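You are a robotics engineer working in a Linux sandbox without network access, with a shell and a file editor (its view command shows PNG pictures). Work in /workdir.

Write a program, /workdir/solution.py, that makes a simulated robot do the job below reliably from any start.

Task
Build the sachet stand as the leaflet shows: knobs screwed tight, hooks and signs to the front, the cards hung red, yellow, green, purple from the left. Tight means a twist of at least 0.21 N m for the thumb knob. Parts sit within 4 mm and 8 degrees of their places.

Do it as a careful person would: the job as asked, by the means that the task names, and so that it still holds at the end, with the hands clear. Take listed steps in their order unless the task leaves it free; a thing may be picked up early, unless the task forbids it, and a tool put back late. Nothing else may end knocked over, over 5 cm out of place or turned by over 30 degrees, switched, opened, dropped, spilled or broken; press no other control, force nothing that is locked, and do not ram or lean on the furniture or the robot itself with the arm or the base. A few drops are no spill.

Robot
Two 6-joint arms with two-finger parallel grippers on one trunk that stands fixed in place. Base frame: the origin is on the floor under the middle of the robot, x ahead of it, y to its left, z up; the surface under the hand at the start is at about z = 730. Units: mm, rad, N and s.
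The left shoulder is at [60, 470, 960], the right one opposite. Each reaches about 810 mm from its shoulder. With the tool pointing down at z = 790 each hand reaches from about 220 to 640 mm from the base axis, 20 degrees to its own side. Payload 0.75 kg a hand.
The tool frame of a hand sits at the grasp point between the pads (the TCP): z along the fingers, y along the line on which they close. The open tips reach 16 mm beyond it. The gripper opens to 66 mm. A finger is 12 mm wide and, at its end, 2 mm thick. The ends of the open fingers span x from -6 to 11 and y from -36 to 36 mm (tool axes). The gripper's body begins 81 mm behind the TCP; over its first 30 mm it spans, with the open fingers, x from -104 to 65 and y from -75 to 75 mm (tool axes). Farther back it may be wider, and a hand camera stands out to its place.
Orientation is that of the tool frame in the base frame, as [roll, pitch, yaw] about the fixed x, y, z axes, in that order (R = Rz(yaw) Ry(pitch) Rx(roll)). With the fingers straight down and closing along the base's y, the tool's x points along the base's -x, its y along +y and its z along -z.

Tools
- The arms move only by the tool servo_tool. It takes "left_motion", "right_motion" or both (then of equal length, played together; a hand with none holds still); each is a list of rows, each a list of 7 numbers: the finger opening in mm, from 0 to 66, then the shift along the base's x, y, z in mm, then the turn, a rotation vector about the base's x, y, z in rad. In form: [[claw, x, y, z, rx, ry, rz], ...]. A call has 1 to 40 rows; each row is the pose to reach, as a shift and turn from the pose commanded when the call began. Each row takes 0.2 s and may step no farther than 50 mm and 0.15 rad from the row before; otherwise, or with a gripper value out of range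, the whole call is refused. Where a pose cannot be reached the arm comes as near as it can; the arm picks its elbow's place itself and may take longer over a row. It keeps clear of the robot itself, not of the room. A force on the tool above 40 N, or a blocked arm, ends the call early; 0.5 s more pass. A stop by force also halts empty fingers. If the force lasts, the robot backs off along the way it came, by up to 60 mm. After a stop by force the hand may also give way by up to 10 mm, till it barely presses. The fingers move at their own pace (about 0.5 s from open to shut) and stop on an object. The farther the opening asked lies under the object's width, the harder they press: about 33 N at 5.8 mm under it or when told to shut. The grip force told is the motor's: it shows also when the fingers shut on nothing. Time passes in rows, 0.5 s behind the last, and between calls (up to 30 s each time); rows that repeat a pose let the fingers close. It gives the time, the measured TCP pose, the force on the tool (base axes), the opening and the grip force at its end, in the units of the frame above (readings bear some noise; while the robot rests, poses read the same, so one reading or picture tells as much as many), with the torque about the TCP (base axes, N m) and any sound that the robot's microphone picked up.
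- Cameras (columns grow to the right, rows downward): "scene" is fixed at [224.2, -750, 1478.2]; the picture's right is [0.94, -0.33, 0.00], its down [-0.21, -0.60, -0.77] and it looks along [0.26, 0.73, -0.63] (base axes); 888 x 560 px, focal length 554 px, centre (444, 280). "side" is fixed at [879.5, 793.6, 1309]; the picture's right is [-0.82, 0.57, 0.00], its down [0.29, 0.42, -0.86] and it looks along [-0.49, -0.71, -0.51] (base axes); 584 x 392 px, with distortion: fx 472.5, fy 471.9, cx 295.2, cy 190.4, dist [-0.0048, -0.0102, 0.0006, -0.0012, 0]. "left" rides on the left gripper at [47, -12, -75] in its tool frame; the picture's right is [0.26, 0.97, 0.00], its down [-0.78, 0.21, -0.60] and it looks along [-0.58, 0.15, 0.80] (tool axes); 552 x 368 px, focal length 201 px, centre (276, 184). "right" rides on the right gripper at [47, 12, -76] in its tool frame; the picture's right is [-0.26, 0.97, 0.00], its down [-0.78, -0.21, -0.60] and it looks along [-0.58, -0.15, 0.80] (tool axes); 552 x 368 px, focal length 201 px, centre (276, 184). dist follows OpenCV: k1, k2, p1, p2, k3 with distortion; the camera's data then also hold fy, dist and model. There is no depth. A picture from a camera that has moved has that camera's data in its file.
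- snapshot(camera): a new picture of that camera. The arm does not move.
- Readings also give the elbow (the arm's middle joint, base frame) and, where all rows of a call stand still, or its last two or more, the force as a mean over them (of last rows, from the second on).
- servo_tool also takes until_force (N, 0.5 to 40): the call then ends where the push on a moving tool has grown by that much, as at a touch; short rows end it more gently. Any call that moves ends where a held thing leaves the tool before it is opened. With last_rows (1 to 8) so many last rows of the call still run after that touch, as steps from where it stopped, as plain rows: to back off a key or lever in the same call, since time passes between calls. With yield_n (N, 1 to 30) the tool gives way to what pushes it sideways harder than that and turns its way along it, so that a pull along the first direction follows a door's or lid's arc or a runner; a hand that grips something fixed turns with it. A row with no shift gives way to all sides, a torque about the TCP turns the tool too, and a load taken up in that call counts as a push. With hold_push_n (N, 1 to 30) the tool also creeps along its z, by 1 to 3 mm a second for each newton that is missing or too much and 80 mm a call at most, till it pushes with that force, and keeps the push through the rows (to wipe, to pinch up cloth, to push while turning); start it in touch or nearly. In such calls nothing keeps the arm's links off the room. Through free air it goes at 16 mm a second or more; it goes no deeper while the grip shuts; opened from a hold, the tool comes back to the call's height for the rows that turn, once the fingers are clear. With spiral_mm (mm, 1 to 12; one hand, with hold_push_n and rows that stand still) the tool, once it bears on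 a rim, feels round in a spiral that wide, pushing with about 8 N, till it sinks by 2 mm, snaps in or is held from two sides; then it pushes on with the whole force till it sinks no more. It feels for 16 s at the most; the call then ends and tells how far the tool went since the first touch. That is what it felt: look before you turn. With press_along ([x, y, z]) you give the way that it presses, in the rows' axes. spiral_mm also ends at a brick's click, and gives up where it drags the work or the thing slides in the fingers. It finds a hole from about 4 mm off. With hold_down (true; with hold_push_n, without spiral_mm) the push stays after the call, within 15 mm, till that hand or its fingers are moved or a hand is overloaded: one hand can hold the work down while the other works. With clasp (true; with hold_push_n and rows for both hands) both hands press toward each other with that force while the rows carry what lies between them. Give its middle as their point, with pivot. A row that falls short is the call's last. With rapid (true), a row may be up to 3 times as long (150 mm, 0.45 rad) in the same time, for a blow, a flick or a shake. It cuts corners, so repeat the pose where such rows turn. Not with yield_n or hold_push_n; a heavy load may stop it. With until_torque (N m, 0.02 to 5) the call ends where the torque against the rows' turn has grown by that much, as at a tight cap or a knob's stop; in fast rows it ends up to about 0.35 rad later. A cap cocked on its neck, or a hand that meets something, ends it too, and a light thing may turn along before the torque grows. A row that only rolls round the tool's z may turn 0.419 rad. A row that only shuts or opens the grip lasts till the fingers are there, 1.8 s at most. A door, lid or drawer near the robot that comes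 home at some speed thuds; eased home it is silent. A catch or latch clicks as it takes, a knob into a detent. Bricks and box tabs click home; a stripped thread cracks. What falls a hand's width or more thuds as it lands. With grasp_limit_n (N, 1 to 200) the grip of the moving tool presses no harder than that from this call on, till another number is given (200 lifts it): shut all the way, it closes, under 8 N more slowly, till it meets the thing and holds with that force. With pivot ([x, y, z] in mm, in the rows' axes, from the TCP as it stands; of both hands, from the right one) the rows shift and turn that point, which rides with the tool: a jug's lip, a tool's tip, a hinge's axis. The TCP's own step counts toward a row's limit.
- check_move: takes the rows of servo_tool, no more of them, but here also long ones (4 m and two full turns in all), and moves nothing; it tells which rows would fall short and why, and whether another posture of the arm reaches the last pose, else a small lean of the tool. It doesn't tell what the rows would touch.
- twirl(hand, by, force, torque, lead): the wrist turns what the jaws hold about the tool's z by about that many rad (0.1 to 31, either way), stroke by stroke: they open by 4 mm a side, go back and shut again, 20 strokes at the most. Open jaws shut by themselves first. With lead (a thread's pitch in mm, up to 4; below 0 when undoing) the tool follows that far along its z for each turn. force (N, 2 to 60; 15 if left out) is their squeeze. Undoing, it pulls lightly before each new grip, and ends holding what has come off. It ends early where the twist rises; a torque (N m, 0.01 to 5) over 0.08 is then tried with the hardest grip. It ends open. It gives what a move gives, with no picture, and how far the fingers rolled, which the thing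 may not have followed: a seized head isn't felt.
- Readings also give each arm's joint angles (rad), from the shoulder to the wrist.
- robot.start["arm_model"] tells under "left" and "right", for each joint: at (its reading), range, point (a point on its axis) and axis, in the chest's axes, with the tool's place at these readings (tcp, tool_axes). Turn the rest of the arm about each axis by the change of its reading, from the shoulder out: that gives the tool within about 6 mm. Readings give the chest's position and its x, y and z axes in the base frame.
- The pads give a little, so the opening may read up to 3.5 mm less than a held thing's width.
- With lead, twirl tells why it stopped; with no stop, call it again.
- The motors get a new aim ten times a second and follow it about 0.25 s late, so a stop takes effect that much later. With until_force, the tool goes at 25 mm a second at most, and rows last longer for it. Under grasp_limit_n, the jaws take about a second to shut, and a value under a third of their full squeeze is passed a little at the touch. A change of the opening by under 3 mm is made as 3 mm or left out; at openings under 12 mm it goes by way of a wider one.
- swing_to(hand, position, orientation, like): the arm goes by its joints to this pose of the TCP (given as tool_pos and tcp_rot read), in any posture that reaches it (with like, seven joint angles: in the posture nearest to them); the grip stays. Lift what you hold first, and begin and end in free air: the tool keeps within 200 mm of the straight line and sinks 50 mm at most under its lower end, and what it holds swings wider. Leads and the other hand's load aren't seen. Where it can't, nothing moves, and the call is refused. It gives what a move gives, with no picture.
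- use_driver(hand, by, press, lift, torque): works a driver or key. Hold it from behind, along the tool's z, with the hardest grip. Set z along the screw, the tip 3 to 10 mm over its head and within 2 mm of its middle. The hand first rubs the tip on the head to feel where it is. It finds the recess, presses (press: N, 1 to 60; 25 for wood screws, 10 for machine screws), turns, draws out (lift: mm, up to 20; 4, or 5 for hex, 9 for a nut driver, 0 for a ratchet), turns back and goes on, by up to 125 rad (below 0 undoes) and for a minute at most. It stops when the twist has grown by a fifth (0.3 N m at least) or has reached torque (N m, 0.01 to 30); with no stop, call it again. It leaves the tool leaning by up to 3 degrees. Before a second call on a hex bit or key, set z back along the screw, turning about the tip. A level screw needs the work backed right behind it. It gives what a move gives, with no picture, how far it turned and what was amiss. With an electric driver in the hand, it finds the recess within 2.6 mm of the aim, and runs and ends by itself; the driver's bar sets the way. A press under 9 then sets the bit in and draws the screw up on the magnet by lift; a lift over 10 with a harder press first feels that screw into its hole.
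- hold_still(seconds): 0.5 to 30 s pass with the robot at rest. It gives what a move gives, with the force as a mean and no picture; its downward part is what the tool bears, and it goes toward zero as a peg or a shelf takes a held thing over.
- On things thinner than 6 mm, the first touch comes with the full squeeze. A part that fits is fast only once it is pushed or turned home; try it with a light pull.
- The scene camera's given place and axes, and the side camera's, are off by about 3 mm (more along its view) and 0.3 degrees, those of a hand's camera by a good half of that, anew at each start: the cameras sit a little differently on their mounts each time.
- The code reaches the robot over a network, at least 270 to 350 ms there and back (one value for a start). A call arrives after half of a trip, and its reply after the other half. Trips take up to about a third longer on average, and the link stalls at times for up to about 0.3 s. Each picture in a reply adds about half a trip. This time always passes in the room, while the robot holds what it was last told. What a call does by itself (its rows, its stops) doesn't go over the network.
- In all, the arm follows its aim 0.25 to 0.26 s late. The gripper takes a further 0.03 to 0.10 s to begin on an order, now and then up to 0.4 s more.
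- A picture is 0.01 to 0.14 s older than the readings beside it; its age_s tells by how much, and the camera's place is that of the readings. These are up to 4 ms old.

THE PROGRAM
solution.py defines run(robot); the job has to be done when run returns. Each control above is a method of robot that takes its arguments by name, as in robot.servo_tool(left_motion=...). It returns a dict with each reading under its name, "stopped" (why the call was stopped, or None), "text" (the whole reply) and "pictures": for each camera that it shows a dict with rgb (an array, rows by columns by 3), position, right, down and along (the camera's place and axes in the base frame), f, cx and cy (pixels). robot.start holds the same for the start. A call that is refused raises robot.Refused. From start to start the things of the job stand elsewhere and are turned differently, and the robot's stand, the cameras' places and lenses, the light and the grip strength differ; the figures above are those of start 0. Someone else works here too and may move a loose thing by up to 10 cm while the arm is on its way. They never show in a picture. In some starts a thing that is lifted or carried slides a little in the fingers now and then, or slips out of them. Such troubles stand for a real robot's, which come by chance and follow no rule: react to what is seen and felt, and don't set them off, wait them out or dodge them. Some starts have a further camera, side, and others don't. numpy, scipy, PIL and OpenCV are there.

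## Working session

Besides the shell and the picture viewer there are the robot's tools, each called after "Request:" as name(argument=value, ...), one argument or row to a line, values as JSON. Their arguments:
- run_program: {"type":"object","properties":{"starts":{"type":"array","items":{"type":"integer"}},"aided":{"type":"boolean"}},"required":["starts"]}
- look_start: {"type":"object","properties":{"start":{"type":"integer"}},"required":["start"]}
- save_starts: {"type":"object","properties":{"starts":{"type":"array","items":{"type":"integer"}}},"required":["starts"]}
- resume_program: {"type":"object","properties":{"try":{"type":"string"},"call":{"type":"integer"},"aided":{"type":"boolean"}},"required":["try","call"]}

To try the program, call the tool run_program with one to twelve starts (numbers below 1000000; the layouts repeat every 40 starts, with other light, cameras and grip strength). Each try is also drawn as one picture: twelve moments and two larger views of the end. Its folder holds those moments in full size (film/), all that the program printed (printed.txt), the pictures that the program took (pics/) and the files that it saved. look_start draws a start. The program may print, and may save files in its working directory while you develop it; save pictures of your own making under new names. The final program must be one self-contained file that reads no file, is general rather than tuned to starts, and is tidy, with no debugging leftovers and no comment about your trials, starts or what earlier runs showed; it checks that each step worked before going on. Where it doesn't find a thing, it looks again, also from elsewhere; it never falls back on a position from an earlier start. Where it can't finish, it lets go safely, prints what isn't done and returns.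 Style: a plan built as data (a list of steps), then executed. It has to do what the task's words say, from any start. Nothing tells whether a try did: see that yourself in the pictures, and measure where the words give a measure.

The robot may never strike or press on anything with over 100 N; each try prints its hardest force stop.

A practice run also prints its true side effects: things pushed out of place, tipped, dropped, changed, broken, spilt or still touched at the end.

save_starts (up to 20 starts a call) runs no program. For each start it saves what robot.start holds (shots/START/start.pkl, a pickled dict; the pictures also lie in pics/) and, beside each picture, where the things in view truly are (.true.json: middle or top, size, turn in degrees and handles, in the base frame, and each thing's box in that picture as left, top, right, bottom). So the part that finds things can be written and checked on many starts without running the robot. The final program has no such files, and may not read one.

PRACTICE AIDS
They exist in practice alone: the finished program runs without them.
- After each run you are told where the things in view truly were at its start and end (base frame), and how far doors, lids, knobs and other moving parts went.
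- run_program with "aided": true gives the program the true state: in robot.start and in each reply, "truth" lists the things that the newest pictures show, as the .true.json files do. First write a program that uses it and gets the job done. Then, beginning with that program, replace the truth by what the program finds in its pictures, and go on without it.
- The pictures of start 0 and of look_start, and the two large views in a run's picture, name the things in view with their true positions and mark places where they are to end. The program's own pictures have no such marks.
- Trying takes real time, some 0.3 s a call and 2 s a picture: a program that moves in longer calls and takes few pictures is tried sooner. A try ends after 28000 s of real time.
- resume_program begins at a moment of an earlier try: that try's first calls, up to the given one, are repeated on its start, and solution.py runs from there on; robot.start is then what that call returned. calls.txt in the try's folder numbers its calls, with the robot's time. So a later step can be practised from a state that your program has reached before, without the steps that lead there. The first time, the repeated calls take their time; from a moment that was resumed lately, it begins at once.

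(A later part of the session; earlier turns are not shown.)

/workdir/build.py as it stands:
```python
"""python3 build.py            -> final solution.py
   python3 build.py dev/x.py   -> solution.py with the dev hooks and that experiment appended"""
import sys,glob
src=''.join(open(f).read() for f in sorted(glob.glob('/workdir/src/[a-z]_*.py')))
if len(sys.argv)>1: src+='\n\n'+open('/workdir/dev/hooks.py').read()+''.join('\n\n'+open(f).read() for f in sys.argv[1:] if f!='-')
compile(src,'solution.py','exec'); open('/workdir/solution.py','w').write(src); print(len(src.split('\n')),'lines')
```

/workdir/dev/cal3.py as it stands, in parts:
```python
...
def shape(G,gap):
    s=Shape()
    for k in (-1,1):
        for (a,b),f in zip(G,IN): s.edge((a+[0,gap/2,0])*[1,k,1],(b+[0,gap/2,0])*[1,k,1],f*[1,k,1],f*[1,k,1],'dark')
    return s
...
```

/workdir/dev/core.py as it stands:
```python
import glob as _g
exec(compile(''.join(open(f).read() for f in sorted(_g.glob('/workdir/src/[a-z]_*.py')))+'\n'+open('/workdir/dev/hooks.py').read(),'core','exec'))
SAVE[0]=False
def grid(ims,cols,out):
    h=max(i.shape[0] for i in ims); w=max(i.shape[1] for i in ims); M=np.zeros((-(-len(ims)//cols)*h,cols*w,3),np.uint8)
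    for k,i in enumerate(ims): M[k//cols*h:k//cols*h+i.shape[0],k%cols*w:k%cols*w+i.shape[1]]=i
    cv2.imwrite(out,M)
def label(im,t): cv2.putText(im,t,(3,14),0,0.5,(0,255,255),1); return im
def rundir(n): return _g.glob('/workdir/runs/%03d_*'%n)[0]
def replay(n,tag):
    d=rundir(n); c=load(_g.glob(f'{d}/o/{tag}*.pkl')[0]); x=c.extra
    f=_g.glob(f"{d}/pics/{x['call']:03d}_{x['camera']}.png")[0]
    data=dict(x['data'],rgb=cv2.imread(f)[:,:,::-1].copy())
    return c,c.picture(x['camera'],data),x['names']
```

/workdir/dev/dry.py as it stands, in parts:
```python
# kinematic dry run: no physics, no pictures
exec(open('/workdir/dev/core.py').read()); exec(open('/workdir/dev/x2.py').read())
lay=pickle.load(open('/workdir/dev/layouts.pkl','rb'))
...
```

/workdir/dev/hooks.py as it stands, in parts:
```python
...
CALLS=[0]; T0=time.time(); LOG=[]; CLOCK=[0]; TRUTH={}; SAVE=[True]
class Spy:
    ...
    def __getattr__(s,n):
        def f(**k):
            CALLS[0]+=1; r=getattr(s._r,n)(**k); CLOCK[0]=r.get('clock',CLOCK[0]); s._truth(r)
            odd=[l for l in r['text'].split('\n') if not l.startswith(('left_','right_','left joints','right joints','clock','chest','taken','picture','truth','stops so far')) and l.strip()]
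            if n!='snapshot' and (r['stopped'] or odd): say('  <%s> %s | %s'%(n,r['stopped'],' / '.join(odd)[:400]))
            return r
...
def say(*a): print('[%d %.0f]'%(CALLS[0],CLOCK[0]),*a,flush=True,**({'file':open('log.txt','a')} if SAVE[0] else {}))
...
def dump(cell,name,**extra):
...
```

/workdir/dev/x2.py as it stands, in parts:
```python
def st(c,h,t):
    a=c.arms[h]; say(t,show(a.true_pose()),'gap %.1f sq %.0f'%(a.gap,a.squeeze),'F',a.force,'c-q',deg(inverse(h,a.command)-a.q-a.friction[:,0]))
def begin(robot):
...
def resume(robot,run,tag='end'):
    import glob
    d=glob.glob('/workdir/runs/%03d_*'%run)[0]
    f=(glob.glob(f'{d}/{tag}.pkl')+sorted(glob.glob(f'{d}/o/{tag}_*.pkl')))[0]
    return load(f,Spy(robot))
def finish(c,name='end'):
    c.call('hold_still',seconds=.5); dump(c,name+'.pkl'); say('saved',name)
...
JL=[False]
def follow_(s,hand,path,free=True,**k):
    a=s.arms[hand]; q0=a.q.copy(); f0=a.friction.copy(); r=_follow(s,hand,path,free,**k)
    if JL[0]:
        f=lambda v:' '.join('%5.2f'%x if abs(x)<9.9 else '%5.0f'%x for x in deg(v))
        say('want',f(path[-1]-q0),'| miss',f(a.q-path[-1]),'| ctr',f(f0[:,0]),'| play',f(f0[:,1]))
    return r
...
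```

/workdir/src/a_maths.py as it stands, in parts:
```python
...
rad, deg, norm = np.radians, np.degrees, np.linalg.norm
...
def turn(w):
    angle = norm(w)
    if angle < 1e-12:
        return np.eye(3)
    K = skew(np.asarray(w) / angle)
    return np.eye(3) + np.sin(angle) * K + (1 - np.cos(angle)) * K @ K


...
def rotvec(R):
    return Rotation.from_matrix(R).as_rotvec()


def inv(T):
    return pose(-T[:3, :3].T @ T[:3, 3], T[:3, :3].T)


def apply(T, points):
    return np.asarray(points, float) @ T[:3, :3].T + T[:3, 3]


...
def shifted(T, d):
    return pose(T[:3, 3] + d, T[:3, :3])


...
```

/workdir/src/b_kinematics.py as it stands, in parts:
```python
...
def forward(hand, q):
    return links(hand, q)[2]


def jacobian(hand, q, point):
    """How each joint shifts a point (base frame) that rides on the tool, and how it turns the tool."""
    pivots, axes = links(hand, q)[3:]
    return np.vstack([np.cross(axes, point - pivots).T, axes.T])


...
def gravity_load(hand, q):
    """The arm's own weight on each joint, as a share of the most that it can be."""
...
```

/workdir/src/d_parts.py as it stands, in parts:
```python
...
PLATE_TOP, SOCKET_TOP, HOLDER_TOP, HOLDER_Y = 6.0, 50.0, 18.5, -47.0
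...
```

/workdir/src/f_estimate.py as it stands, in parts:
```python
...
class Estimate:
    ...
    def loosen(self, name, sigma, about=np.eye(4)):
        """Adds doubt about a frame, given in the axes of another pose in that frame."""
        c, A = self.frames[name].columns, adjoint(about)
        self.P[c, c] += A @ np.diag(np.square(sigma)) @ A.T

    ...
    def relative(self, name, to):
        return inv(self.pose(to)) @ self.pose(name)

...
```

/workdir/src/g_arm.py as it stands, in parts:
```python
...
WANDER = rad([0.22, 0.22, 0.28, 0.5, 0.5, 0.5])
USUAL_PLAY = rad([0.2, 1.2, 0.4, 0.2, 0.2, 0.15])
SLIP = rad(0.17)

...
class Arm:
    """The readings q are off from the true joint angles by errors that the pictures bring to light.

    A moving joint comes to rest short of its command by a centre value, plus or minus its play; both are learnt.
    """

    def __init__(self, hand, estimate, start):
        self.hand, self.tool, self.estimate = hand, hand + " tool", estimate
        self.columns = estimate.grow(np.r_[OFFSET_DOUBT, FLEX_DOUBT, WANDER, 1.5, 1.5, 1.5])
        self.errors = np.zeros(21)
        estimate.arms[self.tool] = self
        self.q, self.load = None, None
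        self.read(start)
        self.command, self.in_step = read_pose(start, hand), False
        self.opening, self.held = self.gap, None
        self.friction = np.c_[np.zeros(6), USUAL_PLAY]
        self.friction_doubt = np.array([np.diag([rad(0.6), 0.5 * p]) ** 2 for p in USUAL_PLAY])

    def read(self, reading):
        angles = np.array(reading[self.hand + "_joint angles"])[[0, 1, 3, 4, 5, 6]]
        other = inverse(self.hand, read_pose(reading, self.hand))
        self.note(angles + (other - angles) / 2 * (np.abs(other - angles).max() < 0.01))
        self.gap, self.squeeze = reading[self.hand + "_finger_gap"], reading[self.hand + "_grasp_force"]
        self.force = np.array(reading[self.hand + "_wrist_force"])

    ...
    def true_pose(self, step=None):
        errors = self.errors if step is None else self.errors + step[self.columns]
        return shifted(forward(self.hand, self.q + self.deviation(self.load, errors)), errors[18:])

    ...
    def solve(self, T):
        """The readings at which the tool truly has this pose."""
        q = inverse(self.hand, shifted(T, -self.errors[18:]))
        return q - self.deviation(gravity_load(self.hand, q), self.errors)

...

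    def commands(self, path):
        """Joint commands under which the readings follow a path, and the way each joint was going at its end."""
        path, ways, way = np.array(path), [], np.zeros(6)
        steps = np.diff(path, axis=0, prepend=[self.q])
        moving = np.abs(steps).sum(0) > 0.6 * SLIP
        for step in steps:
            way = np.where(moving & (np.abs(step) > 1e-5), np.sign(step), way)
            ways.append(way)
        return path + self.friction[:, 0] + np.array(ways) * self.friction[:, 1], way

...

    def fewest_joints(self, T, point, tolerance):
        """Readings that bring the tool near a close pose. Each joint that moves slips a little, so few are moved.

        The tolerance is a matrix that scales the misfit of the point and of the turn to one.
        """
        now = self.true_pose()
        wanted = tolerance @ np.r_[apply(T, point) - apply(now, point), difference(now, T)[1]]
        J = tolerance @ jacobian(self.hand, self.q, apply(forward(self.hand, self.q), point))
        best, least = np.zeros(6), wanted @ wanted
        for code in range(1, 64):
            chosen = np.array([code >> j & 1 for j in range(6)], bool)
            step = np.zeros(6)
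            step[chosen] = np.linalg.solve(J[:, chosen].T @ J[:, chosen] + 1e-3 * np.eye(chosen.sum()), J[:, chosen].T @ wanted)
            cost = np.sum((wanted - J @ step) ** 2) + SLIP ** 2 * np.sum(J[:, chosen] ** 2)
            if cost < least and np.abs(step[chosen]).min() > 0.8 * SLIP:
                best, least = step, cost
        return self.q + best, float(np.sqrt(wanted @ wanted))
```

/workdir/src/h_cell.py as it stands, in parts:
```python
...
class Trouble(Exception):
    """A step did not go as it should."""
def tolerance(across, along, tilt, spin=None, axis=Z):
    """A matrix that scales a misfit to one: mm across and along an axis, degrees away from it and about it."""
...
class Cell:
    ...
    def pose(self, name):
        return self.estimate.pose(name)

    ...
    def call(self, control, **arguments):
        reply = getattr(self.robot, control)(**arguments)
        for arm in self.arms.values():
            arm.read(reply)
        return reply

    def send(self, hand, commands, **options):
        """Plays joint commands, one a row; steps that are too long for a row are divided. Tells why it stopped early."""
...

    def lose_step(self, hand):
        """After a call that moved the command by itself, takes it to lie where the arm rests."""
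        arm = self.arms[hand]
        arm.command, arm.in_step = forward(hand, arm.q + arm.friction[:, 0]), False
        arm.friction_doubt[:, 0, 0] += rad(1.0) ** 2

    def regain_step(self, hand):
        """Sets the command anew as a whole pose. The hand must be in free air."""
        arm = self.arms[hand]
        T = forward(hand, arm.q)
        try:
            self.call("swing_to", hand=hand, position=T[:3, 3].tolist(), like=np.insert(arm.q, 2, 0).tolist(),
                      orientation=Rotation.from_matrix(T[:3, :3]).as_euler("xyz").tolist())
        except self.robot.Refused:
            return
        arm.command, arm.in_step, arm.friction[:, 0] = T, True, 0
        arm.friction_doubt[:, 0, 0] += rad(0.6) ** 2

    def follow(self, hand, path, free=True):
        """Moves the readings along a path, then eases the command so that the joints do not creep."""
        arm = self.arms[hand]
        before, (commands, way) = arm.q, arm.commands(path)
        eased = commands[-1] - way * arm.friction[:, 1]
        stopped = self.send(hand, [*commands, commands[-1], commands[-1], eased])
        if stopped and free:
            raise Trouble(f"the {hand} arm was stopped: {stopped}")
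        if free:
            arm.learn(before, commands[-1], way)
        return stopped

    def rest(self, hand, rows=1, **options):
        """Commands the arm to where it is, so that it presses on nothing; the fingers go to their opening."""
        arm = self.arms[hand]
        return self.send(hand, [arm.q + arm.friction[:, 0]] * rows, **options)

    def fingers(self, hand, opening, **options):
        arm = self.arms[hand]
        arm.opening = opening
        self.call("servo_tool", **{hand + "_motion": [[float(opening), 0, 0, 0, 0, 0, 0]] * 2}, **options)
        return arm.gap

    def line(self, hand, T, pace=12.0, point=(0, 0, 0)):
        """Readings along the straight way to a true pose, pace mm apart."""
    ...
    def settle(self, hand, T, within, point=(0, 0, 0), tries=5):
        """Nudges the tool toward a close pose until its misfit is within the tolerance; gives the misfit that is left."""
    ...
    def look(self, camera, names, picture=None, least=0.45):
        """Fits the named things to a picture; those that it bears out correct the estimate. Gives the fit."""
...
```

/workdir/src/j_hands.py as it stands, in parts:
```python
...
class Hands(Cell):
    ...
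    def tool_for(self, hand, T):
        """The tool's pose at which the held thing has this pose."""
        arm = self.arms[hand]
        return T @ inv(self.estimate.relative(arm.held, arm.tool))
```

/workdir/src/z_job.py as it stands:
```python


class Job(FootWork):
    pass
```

```bash
cd /workdir; ls runs/00[5-9]*/ runs/01[01]*/ | grep -v png | tr '\n' ' '; head -c 2500 runs/009_start17/printed.txt; echo; head -c 1500 runs/008_start17/printed.txt
```

```text
runs/005_start17/: calls.txt film log.pkl pics printed.txt solution.py  runs/006_start10/: calls.txt film pics printed.txt solution.py  runs/007_start33/: calls.txt film log.pkl pics printed.txt solution.py  runs/008_start17/: calls.txt film log.pkl pics printed.txt solution.py  runs/009_start17/: calls.txt film pics printed.txt solution.py  runs/010_start17/: calls.txt end.pkl film o pics printed.txt solution.py  runs/011_start17/: calls.txt film log.txt o pics printed.txt solution.py   3.7 pre      c-q [-0.05  1.37 -0.43  0.29  0.30 -0.03] dp [ 1.04  0.00  7.64]
  5.0 4.1      c-q [-0.14  1.40 -0.70  0.31  0.32 -0.09] dp [-0.53  0.57  6.60]
  6.1 4.2      c-q [-0.05  1.48 -0.66 -0.10  0.42  0.03] dp [-0.59 -0.46  7.05]
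  7.2 4.3      c-q [-0.09  1.23 -0.61  0.04  0.29  0.04] dp [-0.85 -0.10  5.80]
  8.3 4.4      c-q [-0.07  1.30 -0.66  0.13  0.40  0.07] dp [-0.32  0.36  6.04]
  9.5 4.5      c-q [-0.02  1.26 -0.65  0.25  0.47  0.16] dp [ 0.52  0.81  5.77]
 10.7 4.6      c-q [ 0.04  1.39 -0.87  0.31  0.64 -0.12] dp [ 0.26  1.25  5.60]
 12.1 4.7      c-q [-0.03  1.05 -0.73  0.05  0.18 -0.03] dp [-1.20  1.59  4.22]
 13.3 4.8      c-q [ 0.07  1.14 -0.66  0.15  0.32  0.06] dp [ 0.14  1.52  4.73]
 14.4 4.9      c-q [ 0.06  1.15 -0.56  0.24  0.31  0.13] dp [ 0.88  1.25  5.33]
 15.5 5.0      c-q [ 0.07  1.27 -0.65  0.34  0.46  0.23] dp [ 1.12  1.17  5.53]
 16.8 5.1      c-q [ 0.18  1.17 -0.53  0.21  0.21 -0.09] dp [ 1.06  1.69  5.52]
 17.9 5.2      c-q [ 0.25  1.18 -0.45  0.25  0.32  0.12] dp [ 2.00  1.40  5.80]
 18.9 5.3      c-q [ 0.24  1.25 -0.55  0.31  0.43  0.20] dp [ 2.15  1.41  5.78]
 20.1 5.4      c-q [ 0.13  1.27 -0.55  0.46  0.30  0.19] dp [ 1.79  1.81  6.25]
 21.2 5.5      c-q [ 0.15  1.34 -0.53  0.55  0.34  0.20] dp [ 2.23  1.60  6.41]
 23.2 ramp-1   c-q [-0.43 -1.29 -1.14 -0.03 -0.15 -0.37] dp [-8.45  2.76 -14.55]
 25.1 ramp+1   c-q [ 0.13  1.22 -0.28  0.49  0.45  0.11] dp [ 3.17  0.41  6.80]
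 27.0 ramp-1   c-q [-0.25 -1.35 -1.05 -0.10  0.09 -0.32] dp [-7.01  3.04 -14.69]
 28.9 ramp+1   c-q [ 0.09  1.28 -0.23  0.35  0.45  0.32] dp [ 3.02 -0.36  7.25]
 30.9 ramp-1   c-q [-0.07 -1.54 -0.72 -0.30 -0.43 -0.00] dp [-6.52  2.84 -15.33]
 32.8 ramp+1   c-q [ 0.17  1.06 -0.21  0.32  0.43  0.24] dp [ 3.18  0.01  5.87]
 34.8 ramp-1   c-q [-0.03 -1.22 -1.46 -0.26  0.21  0.19] dp [-7.59  4.80 -16.27]
 36.7 ramp+1   c-q [ 0.32  1.30 -0.48  0.24  0.42  0.58] dp [ 2.77  1.42  6.48]
 39.4 ease-1   c-q [ 0.03 -1.27 -1.18  0.14  0.17 -0.02] dp [-5.48  5.34 -15.22]
 42.2 ease+1   c-q [ 0.17  1.31 -0.58  0.19  0.42  0.14] dp [ 1.54  0.90  6.23]
 44.9 ease-1   c-q [-0.11 -1.24 -1.04 -0.08 -0.04  0.05] dp [-6.28  3.84 -13.99]
 47.6 ease+1   c-q [ 0.28  1.04 -0.12  0.05 -0.01  0.16] dp [ 2.29  0.73  6.33]
 50.3 ease-1   c-q [-0.21 -1.33 -0.83 -0.01  0.01 -0.15] dp [-5.45  2.22 -14.45]
 53.1 ease+1   c-q [ 0.42  1.15 -0.65  0.06  0.60  0.38] dp [ 2.30  2.47  5.46]
 56.9 dith     c-q [ 0.10 -0.28 -0.73 -0.13  0.16  0.19] dp [-2.80  2.67 -5.14]
 60.6 dith   
  2.0 arr    q [ 0.24 -1.08 -0.21 -0.06  0.53  0.28] c-q [-0.24  1.08  0.21  0.06 -0.53 -0.28] tau [ 0.35 -2.44 -2.17  0.12 -0.19 -0.01]
  6.0 hold   q [ 0.16 -0.93  0.01  0.02  0.25  0.17] c-q [-0.16  0.93 -0.01 -0.02 -0.25 -0.17] tau [ 0.57 -1.73 -0.91  0.23  0.39  0.03]
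  9.9 hold   q [ 0.16 -0.80  0.01 -0.00  0.28  0.25] c-q [-0.16  0.80 -0.01  0.00 -0.28 -0.25] tau [ 0.29 -1.74 -0.61  0.09  0.51  0.01]
 13.8 hold   q [ 0.16 -0.73  0.02 -0.02  0.35  0.26] c-q [-0.16  0.73 -0.02  0.02 -0.35 -0.26] tau [ 0.03 -0.99  0.17  0.01  0.69 -0.00]
 14.9 0.5    q [ 0.21 -0.70  0.66  0.35  0.29  0.16] c-q [ 0.29  1.20 -0.16  0.15  0.21  0.34] tau [-0.32 -2.32 -1.89 -0.28 -0.28 -0.07]
 16.0 1.0    q [ 0.92 -0.20  1.28  0.69  0.63  1.12] c-q [ 0.08  1.20 -0.28  0.31  0.37 -0.12] tau [-0.25 -2.75 -2.23 -0.25 -0.56 -0.06]
 17.2 1.5    q [ 1.43  0.24  1.76  1.40  1.27  1.32] c-q [ 0.07  1.26 -0.26  0.10  0.23  0.18] tau [-0.13 -2.12 -1.62 -0.20 -0.43 -0.09]
 18.3 2.0    q [ 2.05  0.62  2.50  1.76  1.57  2.14] c-q [-0.05  1.38 -0.50  0.24  0.43 -0.14] tau [-0.33 -2.33 -1.94 -0.28 -0.38 -0.10]
 19.5 2.5    q [ 2.59  1.32  2.84  2.09  2.19  2.46] c-q [-0.09  1.18 -0.34  0.41  0.31  0.04] tau [-0.38 -2.42 -2.18 -0.29 -0.57 -0.09]
 20.6 3.0    q [ 2.97  1.86  3.35  2.55  2.60  3.07] c-q [ 0.03  1.14 -0.35  0.45  0.40 -0.07] tau [-0.06 -2.03 -1.48 -0.18 -0.36 -0.10]
 21.8 2.5    q [ 2.80  1.95  3.34  2.53  2.20  2.80] c-q [-0.30  0.55 -0.84 -0.03  0.30 -0.30] tau [ 0.23 -0.88 -1.21  0.06 -0.13 
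```

```bash
cd /workdir; python3 - <<'EOF'
p='src/g_arm.py'; s=open(p).read()
s=s.replace("USUAL_PLAY = rad([0.2, 1.2, 0.4, 0.2, 0.2, 0.15])\n","""USUAL_FRICTION = rad([[0, 0, 0.15, 0], [0, 0, 0.3, 0.8], [0, 0, 0.2, 0.2], [0, 0, 0.15, 0], [0, 0, 0.17, 0], [0, 0, 0.1, 0]])
FRICTION_DOUBT = rad([[.04, 0, .07, 0], [.15, .8, .15, .5], [.12, .5, .1, .15], [.06, .25, .07, 0], [.08, .25, .07, 0], [.05, 0, .05, 0]])
""")
s=s.replace("""    A moving joint comes to rest short of its command by a centre value, plus or minus its play; both are learnt.
""","""    A moving joint comes to rest short of its command by its sag, plus or minus its play. Both have a fixed part and
    one that grows with the load, and all four are learnt.
""")
s=s.replace("""        self.friction = np.c_[np.zeros(6), USUAL_PLAY]
        self.friction_doubt = np.array([np.diag([rad(0.6), 0.5 * p]) ** 2 for p in USUAL_PLAY])
""","""        self.friction, self.friction_doubt = USUAL_FRICTION.copy(), np.array([np.diag(d ** 2) for d in FRICTION_DOUBT])
        self.doubt_sag(0.6)
""")
old=s[s.index("    def commands(self, path):"):s.index("    def fewest_joints")]
new='''    def lead(self, q, way=0.0):
        """How far beyond these readings the command must lie for joints that go this way; for no way, to hold still."""
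        load = gravity_load(self.hand, q)
        sag, loaded_sag, play, loaded_play = self.friction.T
        return sag + loaded_sag * load + way * np.maximum(play + loaded_play * np.abs(load), rad(0.04))

    def doubt_sag(self, degrees):
        """Forgets the fixed part of the sag, which also stands for any error in the command that is on record."""
        self.friction[:, 0], self.friction_doubt[:, 0], self.friction_doubt[:, :, 0] = 0, 0, 0
        self.friction_doubt[:, 0, 0] = FRICTION_DOUBT[:, 0] ** 2 + rad(degrees) ** 2

    def commands(self, path):
        """Joint commands under which the readings follow a path, and the way each joint was going at its end."""
        commands, way = [], np.zeros(6)
        steps = np.diff(path, axis=0, prepend=[self.q])
        moving = np.abs(steps).sum(0) > 0.6 * SLIP
        for q, step in zip(path, steps):
            way = np.where(moving & (np.abs(step) > 1e-5), np.sign(step), way)
            commands.append(q + self.lead(q, way))
        return commands, way

    def learn(self, before, command, way):
        """Corrects the friction figures by where a free move came to rest."""
        travel = self.q - before
        way = np.where((way == 0) & (np.abs(travel) > 0.4 * SLIP), np.sign(travel), way)
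        drift = min(np.abs(travel).sum(), 1) * (1 if self.in_step else 5) + 0.15
        for j in range(6):
            C = self.friction_doubt[j] + np.diag([drift * FRICTION_DOUBT[j, 0], 0, 0.2 * FRICTION_DOUBT[j, 2], 0]) ** 2
            a = np.array([1, self.load[j], way[j], way[j] * abs(self.load[j])])
            misfit = command[j] - self.q[j] - a @ self.friction[j]
            if way[j] and (abs(travel[j]) > 0.4 * SLIP or misfit * way[j] > 0):
                gain = C @ a / (a @ C @ a + SLIP ** 2)
                self.friction[j] += gain * np.clip(misfit, -rad(2), rad(2))
                C = C - np.outer(gain, a @ C)
            self.friction_doubt[j] = C
        if self.in_step:
            self.friction[:, 0] = np.clip(self.friction[:, 0], -2 * FRICTION_DOUBT[:, 0], 2 * FRICTION_DOUBT[:, 0])

'''
s=s.replace(old,new)
open(p,'w').write(s)
p='src/h_cell.py'; s=open(p).read()
old=s[s.index("    def lose_step"):s.index("    def fingers(self")]
new='''    def lose_step(self, hand):
        """After a call that moved the command by itself, takes it to lie where the arm rests."""
        arm = self.arms[hand]
        arm.doubt_sag(1.0)
        arm.command, arm.in_step = forward(hand, arm.q), False

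    def regain_step(self, hand):
        """Sets the command anew as a whole pose, the one that holds the arm where it is."""
        arm = self.arms[hand]
        sag = arm.lead(arm.q) - arm.friction[:, 0]
        T = forward(hand, arm.q + sag)
        try:
            self.call("swing_to", hand=hand, position=T[:3, 3].tolist(), like=np.insert(arm.q, 2, 0).tolist(),
                      orientation=Rotation.from_matrix(T[:3, :3]).as_euler("xyz").tolist())
        except self.robot.Refused:
            return
        arm.command, arm.in_step = T, True
        arm.doubt_sag(0)

    def follow(self, hand, path, free=True):
        """Moves the readings along a path, then eases the command so that the joints do not creep."""
        arm = self.arms[hand]
        before, (commands, way) = arm.q, arm.commands(path)
        stopped = self.send(hand, [*commands, commands[-1], commands[-1], path[-1] + arm.lead(path[-1])])
        if stopped and free:
            raise Trouble(f"the {hand} arm was stopped: {stopped}")
        if free:
            arm.learn(before, commands[-1], way)
        return stopped

    def rest(self, hand, rows=1, **options):
        """Commands the arm to where it is, so that it presses on nothing; the fingers go to their opening."""
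        arm = self.arms[hand]
        return self.send(hand, [arm.q + arm.lead(arm.q)] * rows, **options)

'''
s=s.replace(old,new)
open(p,'w').write(s)
p='dev/x2.py'; s=open(p).read()
s=s.replace("a.q-a.friction[:,0]))","a.q-a.lead(a.q)))")
s=s.replace("f0=a.friction.copy(); r=","f0=np.c_[a.lead(path[-1]),a.lead(path[-1],1)-a.lead(path[-1])]; cm=a.commands(path); r=")
s=s.replace("    if JL[0]:\n","    if SAVE[0]: pickle.dump((hand,q0,path[-1],cm[0][-1],cm[1],a.q,free,a.in_step,len(path)),open('moves.pkl','ab'))\n    if JL[0]:\n")
s=s.replace("    return load(f,Spy(robot))","""    c=load(f,Spy(robot))
    for a in c.arms.values():
        if a.friction.shape[1]==2:
            a.friction, a.friction_doubt = USUAL_FRICTION.copy(), np.array([np.diag(d ** 2) for d in FRICTION_DOUBT]); a.doubt_sag(0 if a.in_step else 1)
    return c""")
open(p,'w').write(s)
EOF
cat >> dev/x2.py <<'EOF'
def trial(c,h,to,seat,depth,off,names,push=12,spiral=4,extra=None,lift=8):
    a=c.arms[h]; name=a.held; E=c.estimate
    goal=lambda z,o=off: c.tool_for(h,c.pose(to)@seat@pose((*o,z)))
    p=lambda: E.relative(name,a.tool)[:3,3]
    state=lambda: (lambda D:np.r_[D[:3,3],deg(rotvec(D[:3,:3]))].round(1))(inv(seat)@E.relative(name,to))
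    now=state()
    if now[2]<depth+lift-3: c.follow(h,c.line(h,shifted(a.true_pose(),(depth+lift-now[2])*Z),6),free=False)
    if not a.in_step: c.regain_step(h)
    E.loosen(name,[.5,.2,.5,rad(.3),rad(2),rad(.3)],inv(E.relative(name,a.tool))); c.look(h,names)
    n0=CALLS[0]; m=c.settle(h,goal(depth+4),tolerance(.8,2,1),p(),3); n1=CALLS[0]-n0; c.look(h,names)
    if extra: c.look(extra,names)
    before=state(); t=CLOCK[0]
    if spiral:
        r=c.call('servo_tool',**{h+'_motion':[[float(a.opening),0,0,0,0,0,0]]*2},hold_push_n=push,spiral_mm=spiral,press_along=[0,0,-1]); c.lose_step(h)
    else: c.follow(h,c.line(h,shifted(a.true_pose(),-(depth+8)*Z),3),free=False)
    after=state(); say('TRIAL want',off,'calls',n1,'before',before,'after',after,'t %.0f'%(CLOCK[0]-t),'F',a.force,'IN' if after[2]<depth-3 else 'out')
EOF
sed -i "s/if n!='snapshot' and (r\['stopped'\] or odd): say('  <%s> %s | %s'%(n,r\['stopped'\],' \/ '.join(odd)\[:400\]))/if n!='snapshot' and (r['stopped'] or odd): say('  <%s> %s'%(n,(r['stopped'] or ' \/ '.join(odd)).replace('; the commanded pose is now the measured one','').replace('stopped in row','row')[:200]),*[o[-42:] for o in odd if 'first touch' in o])/" dev/hooks.py
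cat > dev/x6.py <<'EOF'
def run(robot):
    c=resume(robot,18); h='right'; a=c.arms[h]; seat=pose((0,HOLDER_Y,8))
    for off in [(0,0),(0,1),(0,-1),(1,0),(-1,0),(0,2),(0,-2),(2,0),(-2,0)]: trial(c,h,'foot',seat,10.5,off,['plate','foot'],spiral=0)
    for off in [(0,2),(2,0),(-2,-2),(2,2),(0,-3),(-3,0),(3,-3),(0,4),(-4,0)]: trial(c,h,'foot',seat,10.5,off,['plate','foot'],spiral=5)
    finish(c)
EOF
python3 build.py dev/x2.py dev/x6.py
```

```text
1606 lines
```

Request:
resume_program(
  try="018_start17",
  call=136,
  aided=true,
)

```text
start 17: the program ran to its end; ended at 555 s after 126 calls; force stops 0; side effects: sachet price is still touched; picture: runs/020_start17/film.png
truly, at the start (base frame, mm): sachet stand foot middle [488.0, -6.0, 755.0], turned 120.0 degrees; sachet price plate middle [350.0, -316.0, 764.0], turned -90.0 degrees; cross bar middle [428.0, 418.0, 753.0], turned -1.0 degrees; square post middle [538.0, 364.0, 851.0], turned -91.0 degrees; square post middle [537.0, 294.0, 851.0], turned -91.0 degrees; display hook middle [352.0, 361.0, 754.0], turned -91.0 degrees; display hook middle [351.0, 313.0, 754.0], turned -91.0 degrees; display hook middle [351.0, 265.0, 754.0], turned -91.0 degrees; display hook middle [351.0, 217.0, 754.0], turned -91.0 degrees; spice header middle [440.0, -315.0, 769.0], turned -90.0 degrees; chilli sachet card middle [565.0, -282.0, 813.0], turned -90.0 degrees; turmeric sachet card middle [566.0, -410.0, 813.0], turned -90.0 degrees; mint sachet card middle [565.0, -218.0, 813.0], turned -90.0 degrees; masala sachet card middle [566.0, -346.0, 813.0], turned -90.0 degrees; thumb knob middle [541.0, 229.0, 746.0], turned -91.0 degrees; thumb knob middle [471.0, 230.0, 746.0],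 turned -91.0 degrees
truly, at the end (base frame, mm): sachet stand foot middle [326.0, 0.0, 755.0], turned -85.0 degrees; sachet price plate middle [281.0, -3.0, 770.0], turned -86.0 degrees; cross bar middle [428.0, 418.0, 753.0], turned -1.0 degrees; square post middle [538.0, 364.0, 851.0], turned -91.0 degrees; square post middle [537.0, 294.0, 851.0], turned -91.0 degrees; display hook middle [352.0, 361.0, 754.0], turned -91.0 degrees; display hook middle [351.0, 313.0, 754.0], turned -91.0 degrees; display hook middle [351.0, 265.0, 754.0], turned -91.0 degrees; display hook middle [351.0, 217.0, 754.0], turned -91.0 degrees; spice header middle [439.0, -316.0, 769.0], turned -89.0 degrees; chilli sachet card middle [563.0, -283.0, 813.0], turned -89.0 degrees; turmeric sachet card middle [565.0, -411.0, 813.0], turned -89.0 degrees; mint sachet card middle [563.0, -219.0, 813.0], turned -89.0 degrees; masala sachet card middle [564.0, -347.0, 813.0], turned -89.0 degrees; thumb knob middle [541.0, 229.0, 746.0], turned -91.0 degrees; thumb knob middle [471.0, 230.0, 746.0], turned -91.0 degrees
```

```bash
cd /workdir; ./L 200 | grep -v "look "
```

```text
/workdir/runs/020_start17
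[143 282] TRIAL want (0, 0) calls 3 before [ 0.9  0.  10.7  1.7 -0.6 -0.1] after [-0.1  1.9  1.1  2.  -0.2 -0.1] t 4 F [-0.3 -3.7 10.2] IN
[150 293] TRIAL want (0, 1) calls 3 before [ 0.1  0.1 12.3  1.4 -0.1 -0.2] after [-0.7  1.9 10.   1.6  0.4  0.1] t 4 F [-2.1 -7.7 19.9] out
[157 305] TRIAL want (0, -1) calls 3 before [-0.7 -0.7 12.2  0.8  0.4 -0. ] after [-1.6  1.9 10.4  1.2  0.6  0.4] t 4 F [ -6.9 -15.2  16.7] out
[162 313] TRIAL want (1, 0) calls 1 before [ 0.9  0.3 14.3  0.7  0.   0. ] after [ 0.1  1.2 -0.4  0.6  0.1  0.1] t 4 F [-3.5 -7.3  3.1] IN
[167 322] TRIAL want (-1, 0) calls 1 before [-1.7 -0.1 12.5  0.6  0.6 -0.2] after [-2.1  2.4  9.5  0.8  0.8  0.5] t 4 F [-1.6 -4.4 22.2] out
[174 333] TRIAL want (0, 2) calls 3 before [-0.3  1.2 12.9  0.6  0.6  0.1] after [-0.5  2.1  7.8  0.7  0.8 -0. ] t 4 F [ 2.4  3.9 16.1] out
[181 345] TRIAL want (0, -2) calls 3 before [ 0.  -2.3 16.6 -0.4  0.7 -0.3] after [-2.5 -0.4  9.  -0.2  1.4  0. ] t 4 F [ 3.8  7.1 11.4] out
[187 355] TRIAL want (2, 0) calls 2 before [ 2.   0.1 13.4 -0.1  0.6 -0. ] after [ 0.6  1.2 -2.3 -0.1  0.8 -0.1] t 4 F [ 6.2 12.6  5.9] IN
[194 367] TRIAL want (-2, 0) calls 3 before [-0.6 -0.3 10.5 -0.   0.9 -0.3] after [-4.9  2.   8.   0.5  1.8 -0.3] t 4 F [ -7.1 -14.7  14.4] out
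[201 392]   <servo_tool> row 2 (right hand): it sank and bears again, or is held from two sides since the first touch: [-4.1, -3.5, -12.4]
[201 392] TRIAL want (0, 2) calls 3 before [ 0.3  1.   9.7  0.2  0.7 -0. ] after [-1.3  0.8 -2.3  1.8  1.3  0.6] t 18 F [2.3 6.8 2.7] IN
[207 414]   <servo_tool> row 2 (right hand): it sank and bears again, or is held from two sides since the first touch: [-1.0, -5.5, -12.5]
[207 414] TRIAL want (2, 0) calls 1 before [ 2.5 -0.4 13.3  1.3 -1.4 -0. ] after [ 1.   1.1 -3.7  0.9 -0.2  0.6] t 16 F [4.5 7.4 2.6] IN
[215 434]   <servo_tool> row 2 (right hand): it sank and bears again, or is held from two sides t since the first touch: [0.3, -4.7, -5.4]
[215 434] TRIAL want (-2, -2) calls 3 before [-2.5 -2.5 15.3  0.4 -0.4  0. ] after [-3.9  0.8  1.7  1.2  1.6 -0.1] t 10 F [1.9 3.1 1.7] IN
[222 456]   <servo_tool> row 2 (right hand): it sank and bears again, or is held from two sides nt since the first touch: [0.1, 2.9, -6.0]
[222 456] TRIAL want (2, 2) calls 2 before [ 2.3  2.4 15.9  1.8  0.7  0. ] after [-3.   4.5  7.5  2.2  0.7  0.3] t 15 F [1.9 3.9 1.6] out
[230 475]   <servo_tool> row 2 (right hand): it sank and bears again, or is held from two sides t since the first touch: [0.8, -3.5, -5.8]
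[230 475] TRIAL want (0, -3) calls 3 before [ 0.7 -3.3 14.2  0.6 -1.1 -0.2] after [-2.6  0.9  1.7  1.6  0.7 -0.1] t 10 F [2.  3.6 2.4] IN
[237 488]   <servo_tool> row 2 (right hand): it sank and bears again, or is held from two sides  since the first touch: [-1.7, -0.3, -7.6]
[237 488] TRIAL want (-3, 0) calls 2 before [-2.8  0.3 16.2  0.5 -0.2  0.1] after [-7.1  0.7  3.5  0.9  0.7  0.1] t 5 F [2.9 3.8 2. ] IN
[245 506]   <servo_tool> row 2 (right hand): it sank and bears again, or is held from two sides t since the first touch: [-0.2, 0.9, -8.7]
[245 506] TRIAL want (3, -3) calls 3 before [ 2.9 -2.5 14.9 -0.   1.5  0. ] after [-1.7 -0.2 -5.2  0.4  2.1  0.3] t 9 F [4.5 9.6 2.8] IN
[253 528]   <servo_tool> row 2 (right hand): it sank and bears again, or is held from two sides since the first touch: [8.6, -13.0, -12.5]
[253 528] TRIAL want (0, 4) calls 3 before [ 0.1  4.6 16.1  1.1 -0.1  0.2] after [10.4 13.5 -5.6  0.6  0.1  0.9] t 13 F [ 8.  14.8  4.4] IN
[261 554]   <servo_tool> row 2 (right hand): it sank and bears again, or is held from two sides  since the first touch: [-0.1, -8.7, -6.4]
[261 554] TRIAL want (-4, 0) calls 3 before [-3.6  0.1 13.1  0.5  0.7 -0.3] after [0.1 0.6 0.1 0.2 2.6 0.3] t 15 F [2.2 5.2 2.9] IN
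[262 555] saved end
```

```bash
cd /workdir; cat > src/l_seat.py <<'EOF'


# ---------------------------------------------------------------- putting a held part into its seat

@dataclass
class Seat:
    """Where a part belongs on another, and how it finds its way in. Vectors are in the part's axes.

    The part comes down tilted so that its leading corner enters first, a little inside the hole. It is then rubbed
    toward that corner of the hole and from side to side until it drops in.
    """
    on: str
    place: np.ndarray
    depth: float
    corner: tuple = (0, 0, 0)
    tilt: tuple = (0, 0)
    inset: tuple = (0, 0)
    rub: tuple = (1.5, 1.5)
    press: float = 6.0

    def approach(self, height, tilted=1.0, inset=1.0):
        """The part's pose against the seat with its leading corner at that height above the rim."""
        toward = np.sign(self.corner[:2])
        R = turn(tilted * rad([-self.tilt[1] * toward[1], self.tilt[0] * toward[0], 0]))
        return self.place @ pose(np.r_[-inset * toward * self.inset, self.depth + height] + self.corner - R @ self.corner, R)


class Seating(FootWork):
    def held_point(self, hand, point):
        arm = self.arms[hand]
        return apply(self.estimate.relative(arm.held, arm.tool), point)

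    def offset(self, name, seat):
        """How far a part's leading corner is from its place, in the part's axes."""
        return apply(inv(seat.place) @ self.estimate.relative(name, seat.on), seat.corner) - seat.corner

    def swayed(self, hand, q, point, shift):
        """Readings at which the wrist alone has moved a point of the tool sideways."""
        J = jacobian(hand, q, apply(forward(hand, q), point))[[0, 1, 5], 3:] * [[1], [1], [60]]
        return q + np.r_[0, 0, 0, np.linalg.solve(J.T @ J + 400 * np.eye(3), J.T @ np.r_[shift[:2], 0])]

    def feel_in(self, hand, seat, rounds=2):
        """Lands the part on the rim and rubs it about."""
        arm, frame, point = self.arms[hand], self.pose(seat.on), self.held_point(hand, seat.corner)
        axes, start = (frame @ seat.place)[:3, :2], self.offset(arm.held, seat)[2] - seat.depth
        drop = lambda height: arm.solve(self.tool_for(hand, frame @ seat.approach(height)))
        path = [arm.q + drop(height) - drop(start) for height in np.linspace(start, -seat.press, 5)[1:]]
        for share in np.linspace(0, 1, 8 * rounds + 1)[1:]:
            angle = 2 * np.pi * rounds * share
            shift = np.sign(seat.corner[:2]) * seat.inset * 2 * share + np.sqrt(share) * np.multiply(seat.rub, [np.cos(angle), np.sin(angle)])
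            path.append(self.swayed(hand, arm.q + drop(-seat.press - 3 * share) - drop(start), point, axes @ shift))
        self.follow(hand, path, free=False, ease=False)

    def push_home(self, hand, seat, beyond=12.0):
        arm, frame = self.arms[hand], self.pose(seat.on)
        now = self.offset(arm.held, seat)
        heights = np.arange(now[2] - seat.depth - 3, -seat.depth - beyond, -3.0)
        poses = [seat.approach(h, max(1 - (i + 1) / 3, 0), 0) @ pose((*now[:2], 0)) for i, h in enumerate(heights)]
        self.follow(hand, [arm.solve(self.tool_for(hand, frame @ T)) for T in poses], free=False)
EOF
python3 - <<'EOF'
p='/workdir/src/h_cell.py'; s=open(p).read()
s=s.replace("def follow(self, hand, path, free=True):","def follow(self, hand, path, free=True, ease=True):")
s=s.replace("[*commands, commands[-1], commands[-1], path[-1] + arm.lead(path[-1])])","[*commands, commands[-1], commands[-1]] + [path[-1] + arm.lead(path[-1])] * ease)")
open(p,'w').write(s)
p='/workdir/src/z_job.py'; s=open(p).read().replace('FootWork','Seating'); open(p,'w').write(s)
p='/workdir/dev/x2.py'; s=open(p).read()
s=s[:s.index("def trial(")]+'''def trial(c,h,seat,off,names,extra=None,hover=4,rounds=2):
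    a=c.arms[h]; name=a.held; E=c.estimate
    state=lambda: np.r_[c.offset(name,seat)-seat.depth*Z,deg(rotvec((inv(seat.place)@E.relative(name,seat.on))[:3,:3]))].round(1)
    def see():
        c.look(h,names)
        if extra: c.look(extra,names)
    now=state()
    if now[2]<6: c.follow(h,c.line(h,shifted(a.true_pose(),(11-now[2])*Z),6),free=False)
    if not a.in_step: c.regain_step(h)
    E.loosen(name,[.5,.2,.5,rad(.3),rad(2),rad(.3)],inv(E.relative(name,a.tool))); see()
    n0=CALLS[0]; m=c.settle(h,c.tool_for(h,c.pose(seat.on)@seat.approach(hover)@pose((*off,0))),tolerance(.8,2,.8),c.held_point(h,seat.corner),3); n1=CALLS[0]-n0; see()
    before=state(); c.feel_in(h,seat,rounds); mid=state(); F=a.force
    if mid[2]<-3: c.push_home(h,seat)
    after=state(); E.loosen(name,[.5,.2,.5,rad(.3),rad(2),rad(.3)],inv(E.relative(name,a.tool))); see()
    say('TRIAL',off,n1,'b',before,'m',mid[:3],'Fz %.0f'%F[2],'a',after[:3],'Fz %.0f'%a.force[2],'seen',state(),'IN' if after[2]<3-seat.depth else 'out')
'''
open(p,'w').write(s)
EOF
cat > dev/x6.py <<'EOF'
def run(robot):
    c=resume(robot,18); h='right'; a=c.arms[h]; seat=Seat('foot',pose((0,HOLDER_Y,8)),10.5,(35,0,0),(3,0),(2.5,0),(0,2.5))
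    for off in [(0,0),(0,1),(0,-1),(1.5,0),(-1.5,0),(0,2),(0,-2),(1.5,1.5),(-1.5,-1.5),(-1.5,1.5),(1.5,-1.5),(0,0)]: trial(c,h,seat,off,['plate','foot'])
    finish(c)
EOF
python3 build.py dev/x2.py dev/x6.py
```

```text
1663 lines
```

Request:
resume_program(
  try="018_start17",
  call=136,
  aided=true,
)

```text
start 17: the program ran to its end; ended at 475 s after 106 calls; force stops 0; side effects: sachet price is still touched; picture: runs/021_start17/film.png
truly, at the start (base frame, mm): sachet stand foot middle [488.0, -6.0, 755.0], turned 120.0 degrees; sachet price plate middle [350.0, -316.0, 764.0], turned -90.0 degrees; cross bar middle [428.0, 418.0, 753.0], turned -1.0 degrees; square post middle [538.0, 364.0, 851.0], turned -91.0 degrees; square post middle [537.0, 294.0, 851.0], turned -91.0 degrees; display hook middle [352.0, 361.0, 754.0], turned -91.0 degrees; display hook middle [351.0, 313.0, 754.0], turned -91.0 degrees; display hook middle [351.0, 265.0, 754.0], turned -91.0 degrees; display hook middle [351.0, 217.0, 754.0], turned -91.0 degrees; spice header middle [440.0, -315.0, 769.0], turned -90.0 degrees; chilli sachet card middle [565.0, -282.0, 813.0], turned -90.0 degrees; turmeric sachet card middle [566.0, -410.0, 813.0], turned -90.0 degrees; mint sachet card middle [565.0, -218.0, 813.0], turned -90.0 degrees; masala sachet card middle [566.0, -346.0, 813.0], turned -90.0 degrees; thumb knob middle [541.0, 229.0, 746.0], turned -91.0 degrees; thumb knob middle [471.0, 230.0, 746.0], turned -91.0 degrees
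truly, at the end (base frame, mm): sachet stand foot middle [326.0, 0.0, 755.0], turned -85.0 degrees; sachet price plate middle [280.0, -3.0, 764.0], turned -85.0 degrees; cross bar middle [428.0, 418.0, 753.0], turned -1.0 degrees; square post middle [538.0, 364.0, 851.0], turned -91.0 degrees; square post middle [537.0, 294.0, 851.0], turned -91.0 degrees; display hook middle [352.0, 361.0, 754.0], turned -91.0 degrees; display hook middle [351.0, 313.0, 754.0], turned -91.0 degrees; display hook middle [351.0, 265.0, 754.0], turned -91.0 degrees; display hook middle [351.0, 217.0, 754.0], turned -91.0 degrees; spice header middle [439.0, -316.0, 769.0], turned -89.0 degrees; chilli sachet card middle [563.0, -283.0, 813.0], turned -89.0 degrees; turmeric sachet card middle [565.0, -411.0, 813.0], turned -89.0 degrees; mint sachet card middle [563.0, -219.0, 813.0], turned -89.0 degrees; masala sachet card middle [564.0, -347.0, 813.0], turned -89.0 degrees; thumb knob middle [541.0, 229.0, 746.0], turned -91.0 degrees; thumb knob middle [471.0, 230.0, 746.0], turned -91.0 degrees
```

```bash
cd /workdir; ./L 200 | grep -v "look " | tr -s ' '
```

```text
/workdir/runs/021_start17
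[145 287] TRIAL (0, 0) 3 b [ 0.6 -0.9 -0.4 -0.1 2.4 0.1] m [-0.4 -0.2 -9.7] Fz 6 a [ -0. 1.6 -10.6] Fz 17 seen [ -0.4 1.8 -11.3 0.2 0.6 -0.1] IN
[154 304] TRIAL (0, 1) 3 b [ 0.2 -0.1 -1.3 0.1 1.1 -0.3] m [ 0.6 0.5 -11.7] Fz 3 a [ 0.1 1.8 -11.8] Fz 10 seen [ -1.2 1.6 -12.8 0.2 2.1 0.1] IN
[162 319] TRIAL (0, -1) 2 b [-2.5 -1.2 5.5 -0.2 1.3 -0.2] m [ 1.5 0.1 -12.7] Fz 3 a [ -0. 1.7 -12.8] Fz 13 seen [ -0.1 1.4 -12.7 0.2 0.5 -0.1] IN
[171 337] TRIAL (1.5, 0) 3 b [ 0.6 -1.5 -0. 0.4 1.9 0.2] m [ 0.9 -0.7 -10. ] Fz 4 a [ 0.2 0.4 -13.3] Fz 10 seen [ -0.4 1.2 -13.2 0.3 0.7 -0.1] IN
[180 354] TRIAL (-1.5, 0) 3 b [-2.8 -0.4 2.6 0.1 1.7 0.3] m [ 0.8 -0.1 -13.3] Fz 4 a [ -0.3 1.5 -13.8] Fz 9 seen [ -0.4 0.9 -13.7 0.2 0.6 -0.3] IN
[189 372] TRIAL (0, 2) 3 b [-2.7 2.2 4.3 -0.5 1.7 0.2] m [ 1.1 0.2 -13.2] Fz 6 a [ 0.2 1.3 -14.1] Fz 5 seen [ -0.2 0.9 -13.9 0. 0.5 -0.3] IN
[197 387] TRIAL (0, -2) 3 b [-2.6 -3.5 4.8 0.3 2.8 0.3] m [-3.6 -2.8 -3. ] Fz 14 a [-3.6 -2.8 -3. ] Fz 14 seen [-2.8 -2.6 -2.4 0.8 2. 0.2] out
[206 404] TRIAL (1.5, 1.5) 3 b [0.2 2.9 4.1 0.2 2.7 0.2] m [ 0.6 0.9 -8.5] Fz 5 a [ 0.2 1.1 -13.4] Fz 6 seen [ -0.4 1.1 -13.6 0.1 0.7 -0. ] IN
[215 422] TRIAL (-1.5, -1.5) 3 b [-4.2 -1.4 4.2 0.4 2.4 0.5] m [-4.7 -0.5 -4.2] Fz 8 a [-11.1 2.8 -3.2] Fz 16 seen [-11.8 2.9 -3.3 0.7 1.4 -0.1] out
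[223 438] TRIAL (-1.5, 1.5) 2 b [-4.8 1.4 4.4 1.3 2.6 0.3] m [-5.6 1.9 -3.9] Fz 11 a [-11.2 3.7 -2.6] Fz 17 seen [-11.6 3.9 -2.8 0.4 0.9 -0.4] out
[232 455] TRIAL (1.5, -1.5) 3 b [-0.3 -2.4 5.2 0. 3.1 0.1] m [ 1.1 -0.9 -8.9] Fz 2 a [ 0.4 0.7 -13.7] Fz 4 seen [ 0.5 0.9 -13.7 0.5 0. 0.1] IN
[241 473] TRIAL (0, 0) 3 b [-2.4 0.4 3.7 1. 1.4 -0.2] m [ 1. 0.3 -9. ] Fz 6 a [ 0.4 0.8 -14. ] Fz 5 seen [ 0.5 0.9 -13.7 0.3 0. -0.1] IN
[242 475] saved end
```

```bash
cd /workdir; grep -n "c-q\|def \|tau" runs/008_start17/solution.py | tail -12 | cut -c1-250; cat > /tmp/a.py <<'EOF'
exec(open('/workdir/dev/core.py').read())
import re
rows=[]
for l in open('runs/008_start17/printed.txt'):
    m=re.findall(r'\[([^\]]*)\]',l)
    if 'tau' in l and len(m)>=3: rows.append([np.array(x.split(),float) for x in m[-2:]])
A=np.array(rows); print(A.shape)
for j in range(6):
    x=rad(A[:,0,j]); y=-A[:,1,j]; p=np.polyfit(x,y,1); print(j,p,np.std(y-np.polyval(p,x)),deg(x.std()))
EOF
python3 /tmp/a.py
```

```text
4:def run(robot):
7:    def show(t):
9:        print('%5.1f %-6s'%(L.r['clock'],t),'q',deg(q-q0),'c-q',deg(qc-q),'tau',jac(h,q).T@F/1000)
(28, 2, 6)
0 [78.64 -0.05] 0.22924531264715206 0.1669947451207947
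1 [123.82  -0.25] 0.8491794887606181 1.0855641343540778
2 [203.73   2.32] 1.53550412855421 0.4221801711814228
3 [60.88 -0.09] 0.16703618818947852 0.20436312219743982
4 [96.58  0.1 ] 0.8234807243632213 0.3127062584625268
5 [9.29 0.01] 0.062020874041674834 0.2215598689072642
```

```bash
cd /workdir; cat > dev/x6.py <<'EOF'
def run(robot):
    c=resume(robot,18); h='right'; a=c.arms[h]; seat=Seat('foot',pose((0,HOLDER_Y,8)),10.5,(35,0,0),(3,0),(2.5,0),(0,2.5))
    trial(c,h,seat,(0,0),['plate','foot']); q0=a.q.copy(); D=[]; rng=np.random.default_rng(0)
    for i in range(40):
        cmd=q0+rad([0,.6,0,0,0,0])+rad([1.2,1.2,.8,1.5,1.5,3])*rng.uniform(-1,1,6)
        c.send(h,[cmd]); r=c.call('servo_tool',right_motion=[[0.,0,0,0,0,0,0]]*4)
        J=jacobian(h,a.q,forward(h,a.q)[:3,3]); J[:3]/=1000
        D.append((cmd-a.q,J.T@np.r_[r['right_wrist_force'],r['right_torque']],a.q-q0))
    pickle.dump((q0,D),open('k.pkl','wb')); A=np.array(D)
    for j in range(6):
        x=A[:,0,j]; y=-A[:,1,j]; p=np.polyfit(x,y,1); say(j,p,np.std(y-np.polyval(p,x)),deg(x.std()),deg(A[:,2,j].std()))
EOF
python3 build.py dev/x2.py dev/x6.py
```

```text
1670 lines
```

Request:
resume_program(
  try="018_start17",
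  call=136,
  aided=true,
)

```text
start 17: the program ran to its end; ended at 402 s after 89 calls; force stops 0; side effects: sachet price is still touched; picture: runs/022_start17/film.png
truly, at the start (base frame, mm): sachet stand foot middle [488.0, -6.0, 755.0], turned 120.0 degrees; sachet price plate middle [350.0, -316.0, 764.0], turned -90.0 degrees; cross bar middle [428.0, 418.0, 753.0], turned -1.0 degrees; square post middle [538.0, 364.0, 851.0], turned -91.0 degrees; square post middle [537.0, 294.0, 851.0], turned -91.0 degrees; display hook middle [352.0, 361.0, 754.0], turned -91.0 degrees; display hook middle [351.0, 313.0, 754.0], turned -91.0 degrees; display hook middle [351.0, 265.0, 754.0], turned -91.0 degrees; display hook middle [351.0, 217.0, 754.0], turned -91.0 degrees; spice header middle [440.0, -315.0, 769.0], turned -90.0 degrees; chilli sachet card middle [565.0, -282.0, 813.0], turned -90.0 degrees; turmeric sachet card middle [566.0, -410.0, 813.0], turned -90.0 degrees; mint sachet card middle [565.0, -218.0, 813.0], turned -90.0 degrees; masala sachet card middle [566.0, -346.0, 813.0], turned -90.0 degrees; thumb knob middle [541.0, 229.0, 746.0], turned -91.0 degrees; thumb knob middle [471.0, 230.0, 746.0], turned -91.0 degrees
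truly, at the end (base frame, mm): sachet stand foot middle [326.0, 0.0, 755.0], turned -85.0 degrees; sachet price plate middle [280.0, -4.0, 764.0], turned -86.0 degrees; cross bar middle [428.0, 418.0, 753.0], turned -1.0 degrees; square post middle [538.0, 364.0, 851.0], turned -91.0 degrees; square post middle [537.0, 294.0, 851.0], turned -91.0 degrees; display hook middle [352.0, 361.0, 754.0], turned -91.0 degrees; display hook middle [351.0, 313.0, 754.0], turned -91.0 degrees; display hook middle [351.0, 265.0, 754.0], turned -91.0 degrees; display hook middle [351.0, 217.0, 754.0], turned -91.0 degrees; spice header middle [439.0, -316.0, 769.0], turned -89.0 degrees; chilli sachet card middle [563.0, -283.0, 813.0], turned -89.0 degrees; turmeric sachet card middle [565.0, -411.0, 813.0], turned -89.0 degrees; mint sachet card middle [563.0, -219.0, 813.0], turned -89.0 degrees; masala sachet card middle [564.0, -347.0, 813.0], turned -89.0 degrees; thumb knob middle [541.0, 229.0, 746.0], turned -91.0 degrees; thumb knob middle [471.0, 230.0, 746.0], turned -91.0 degrees
```

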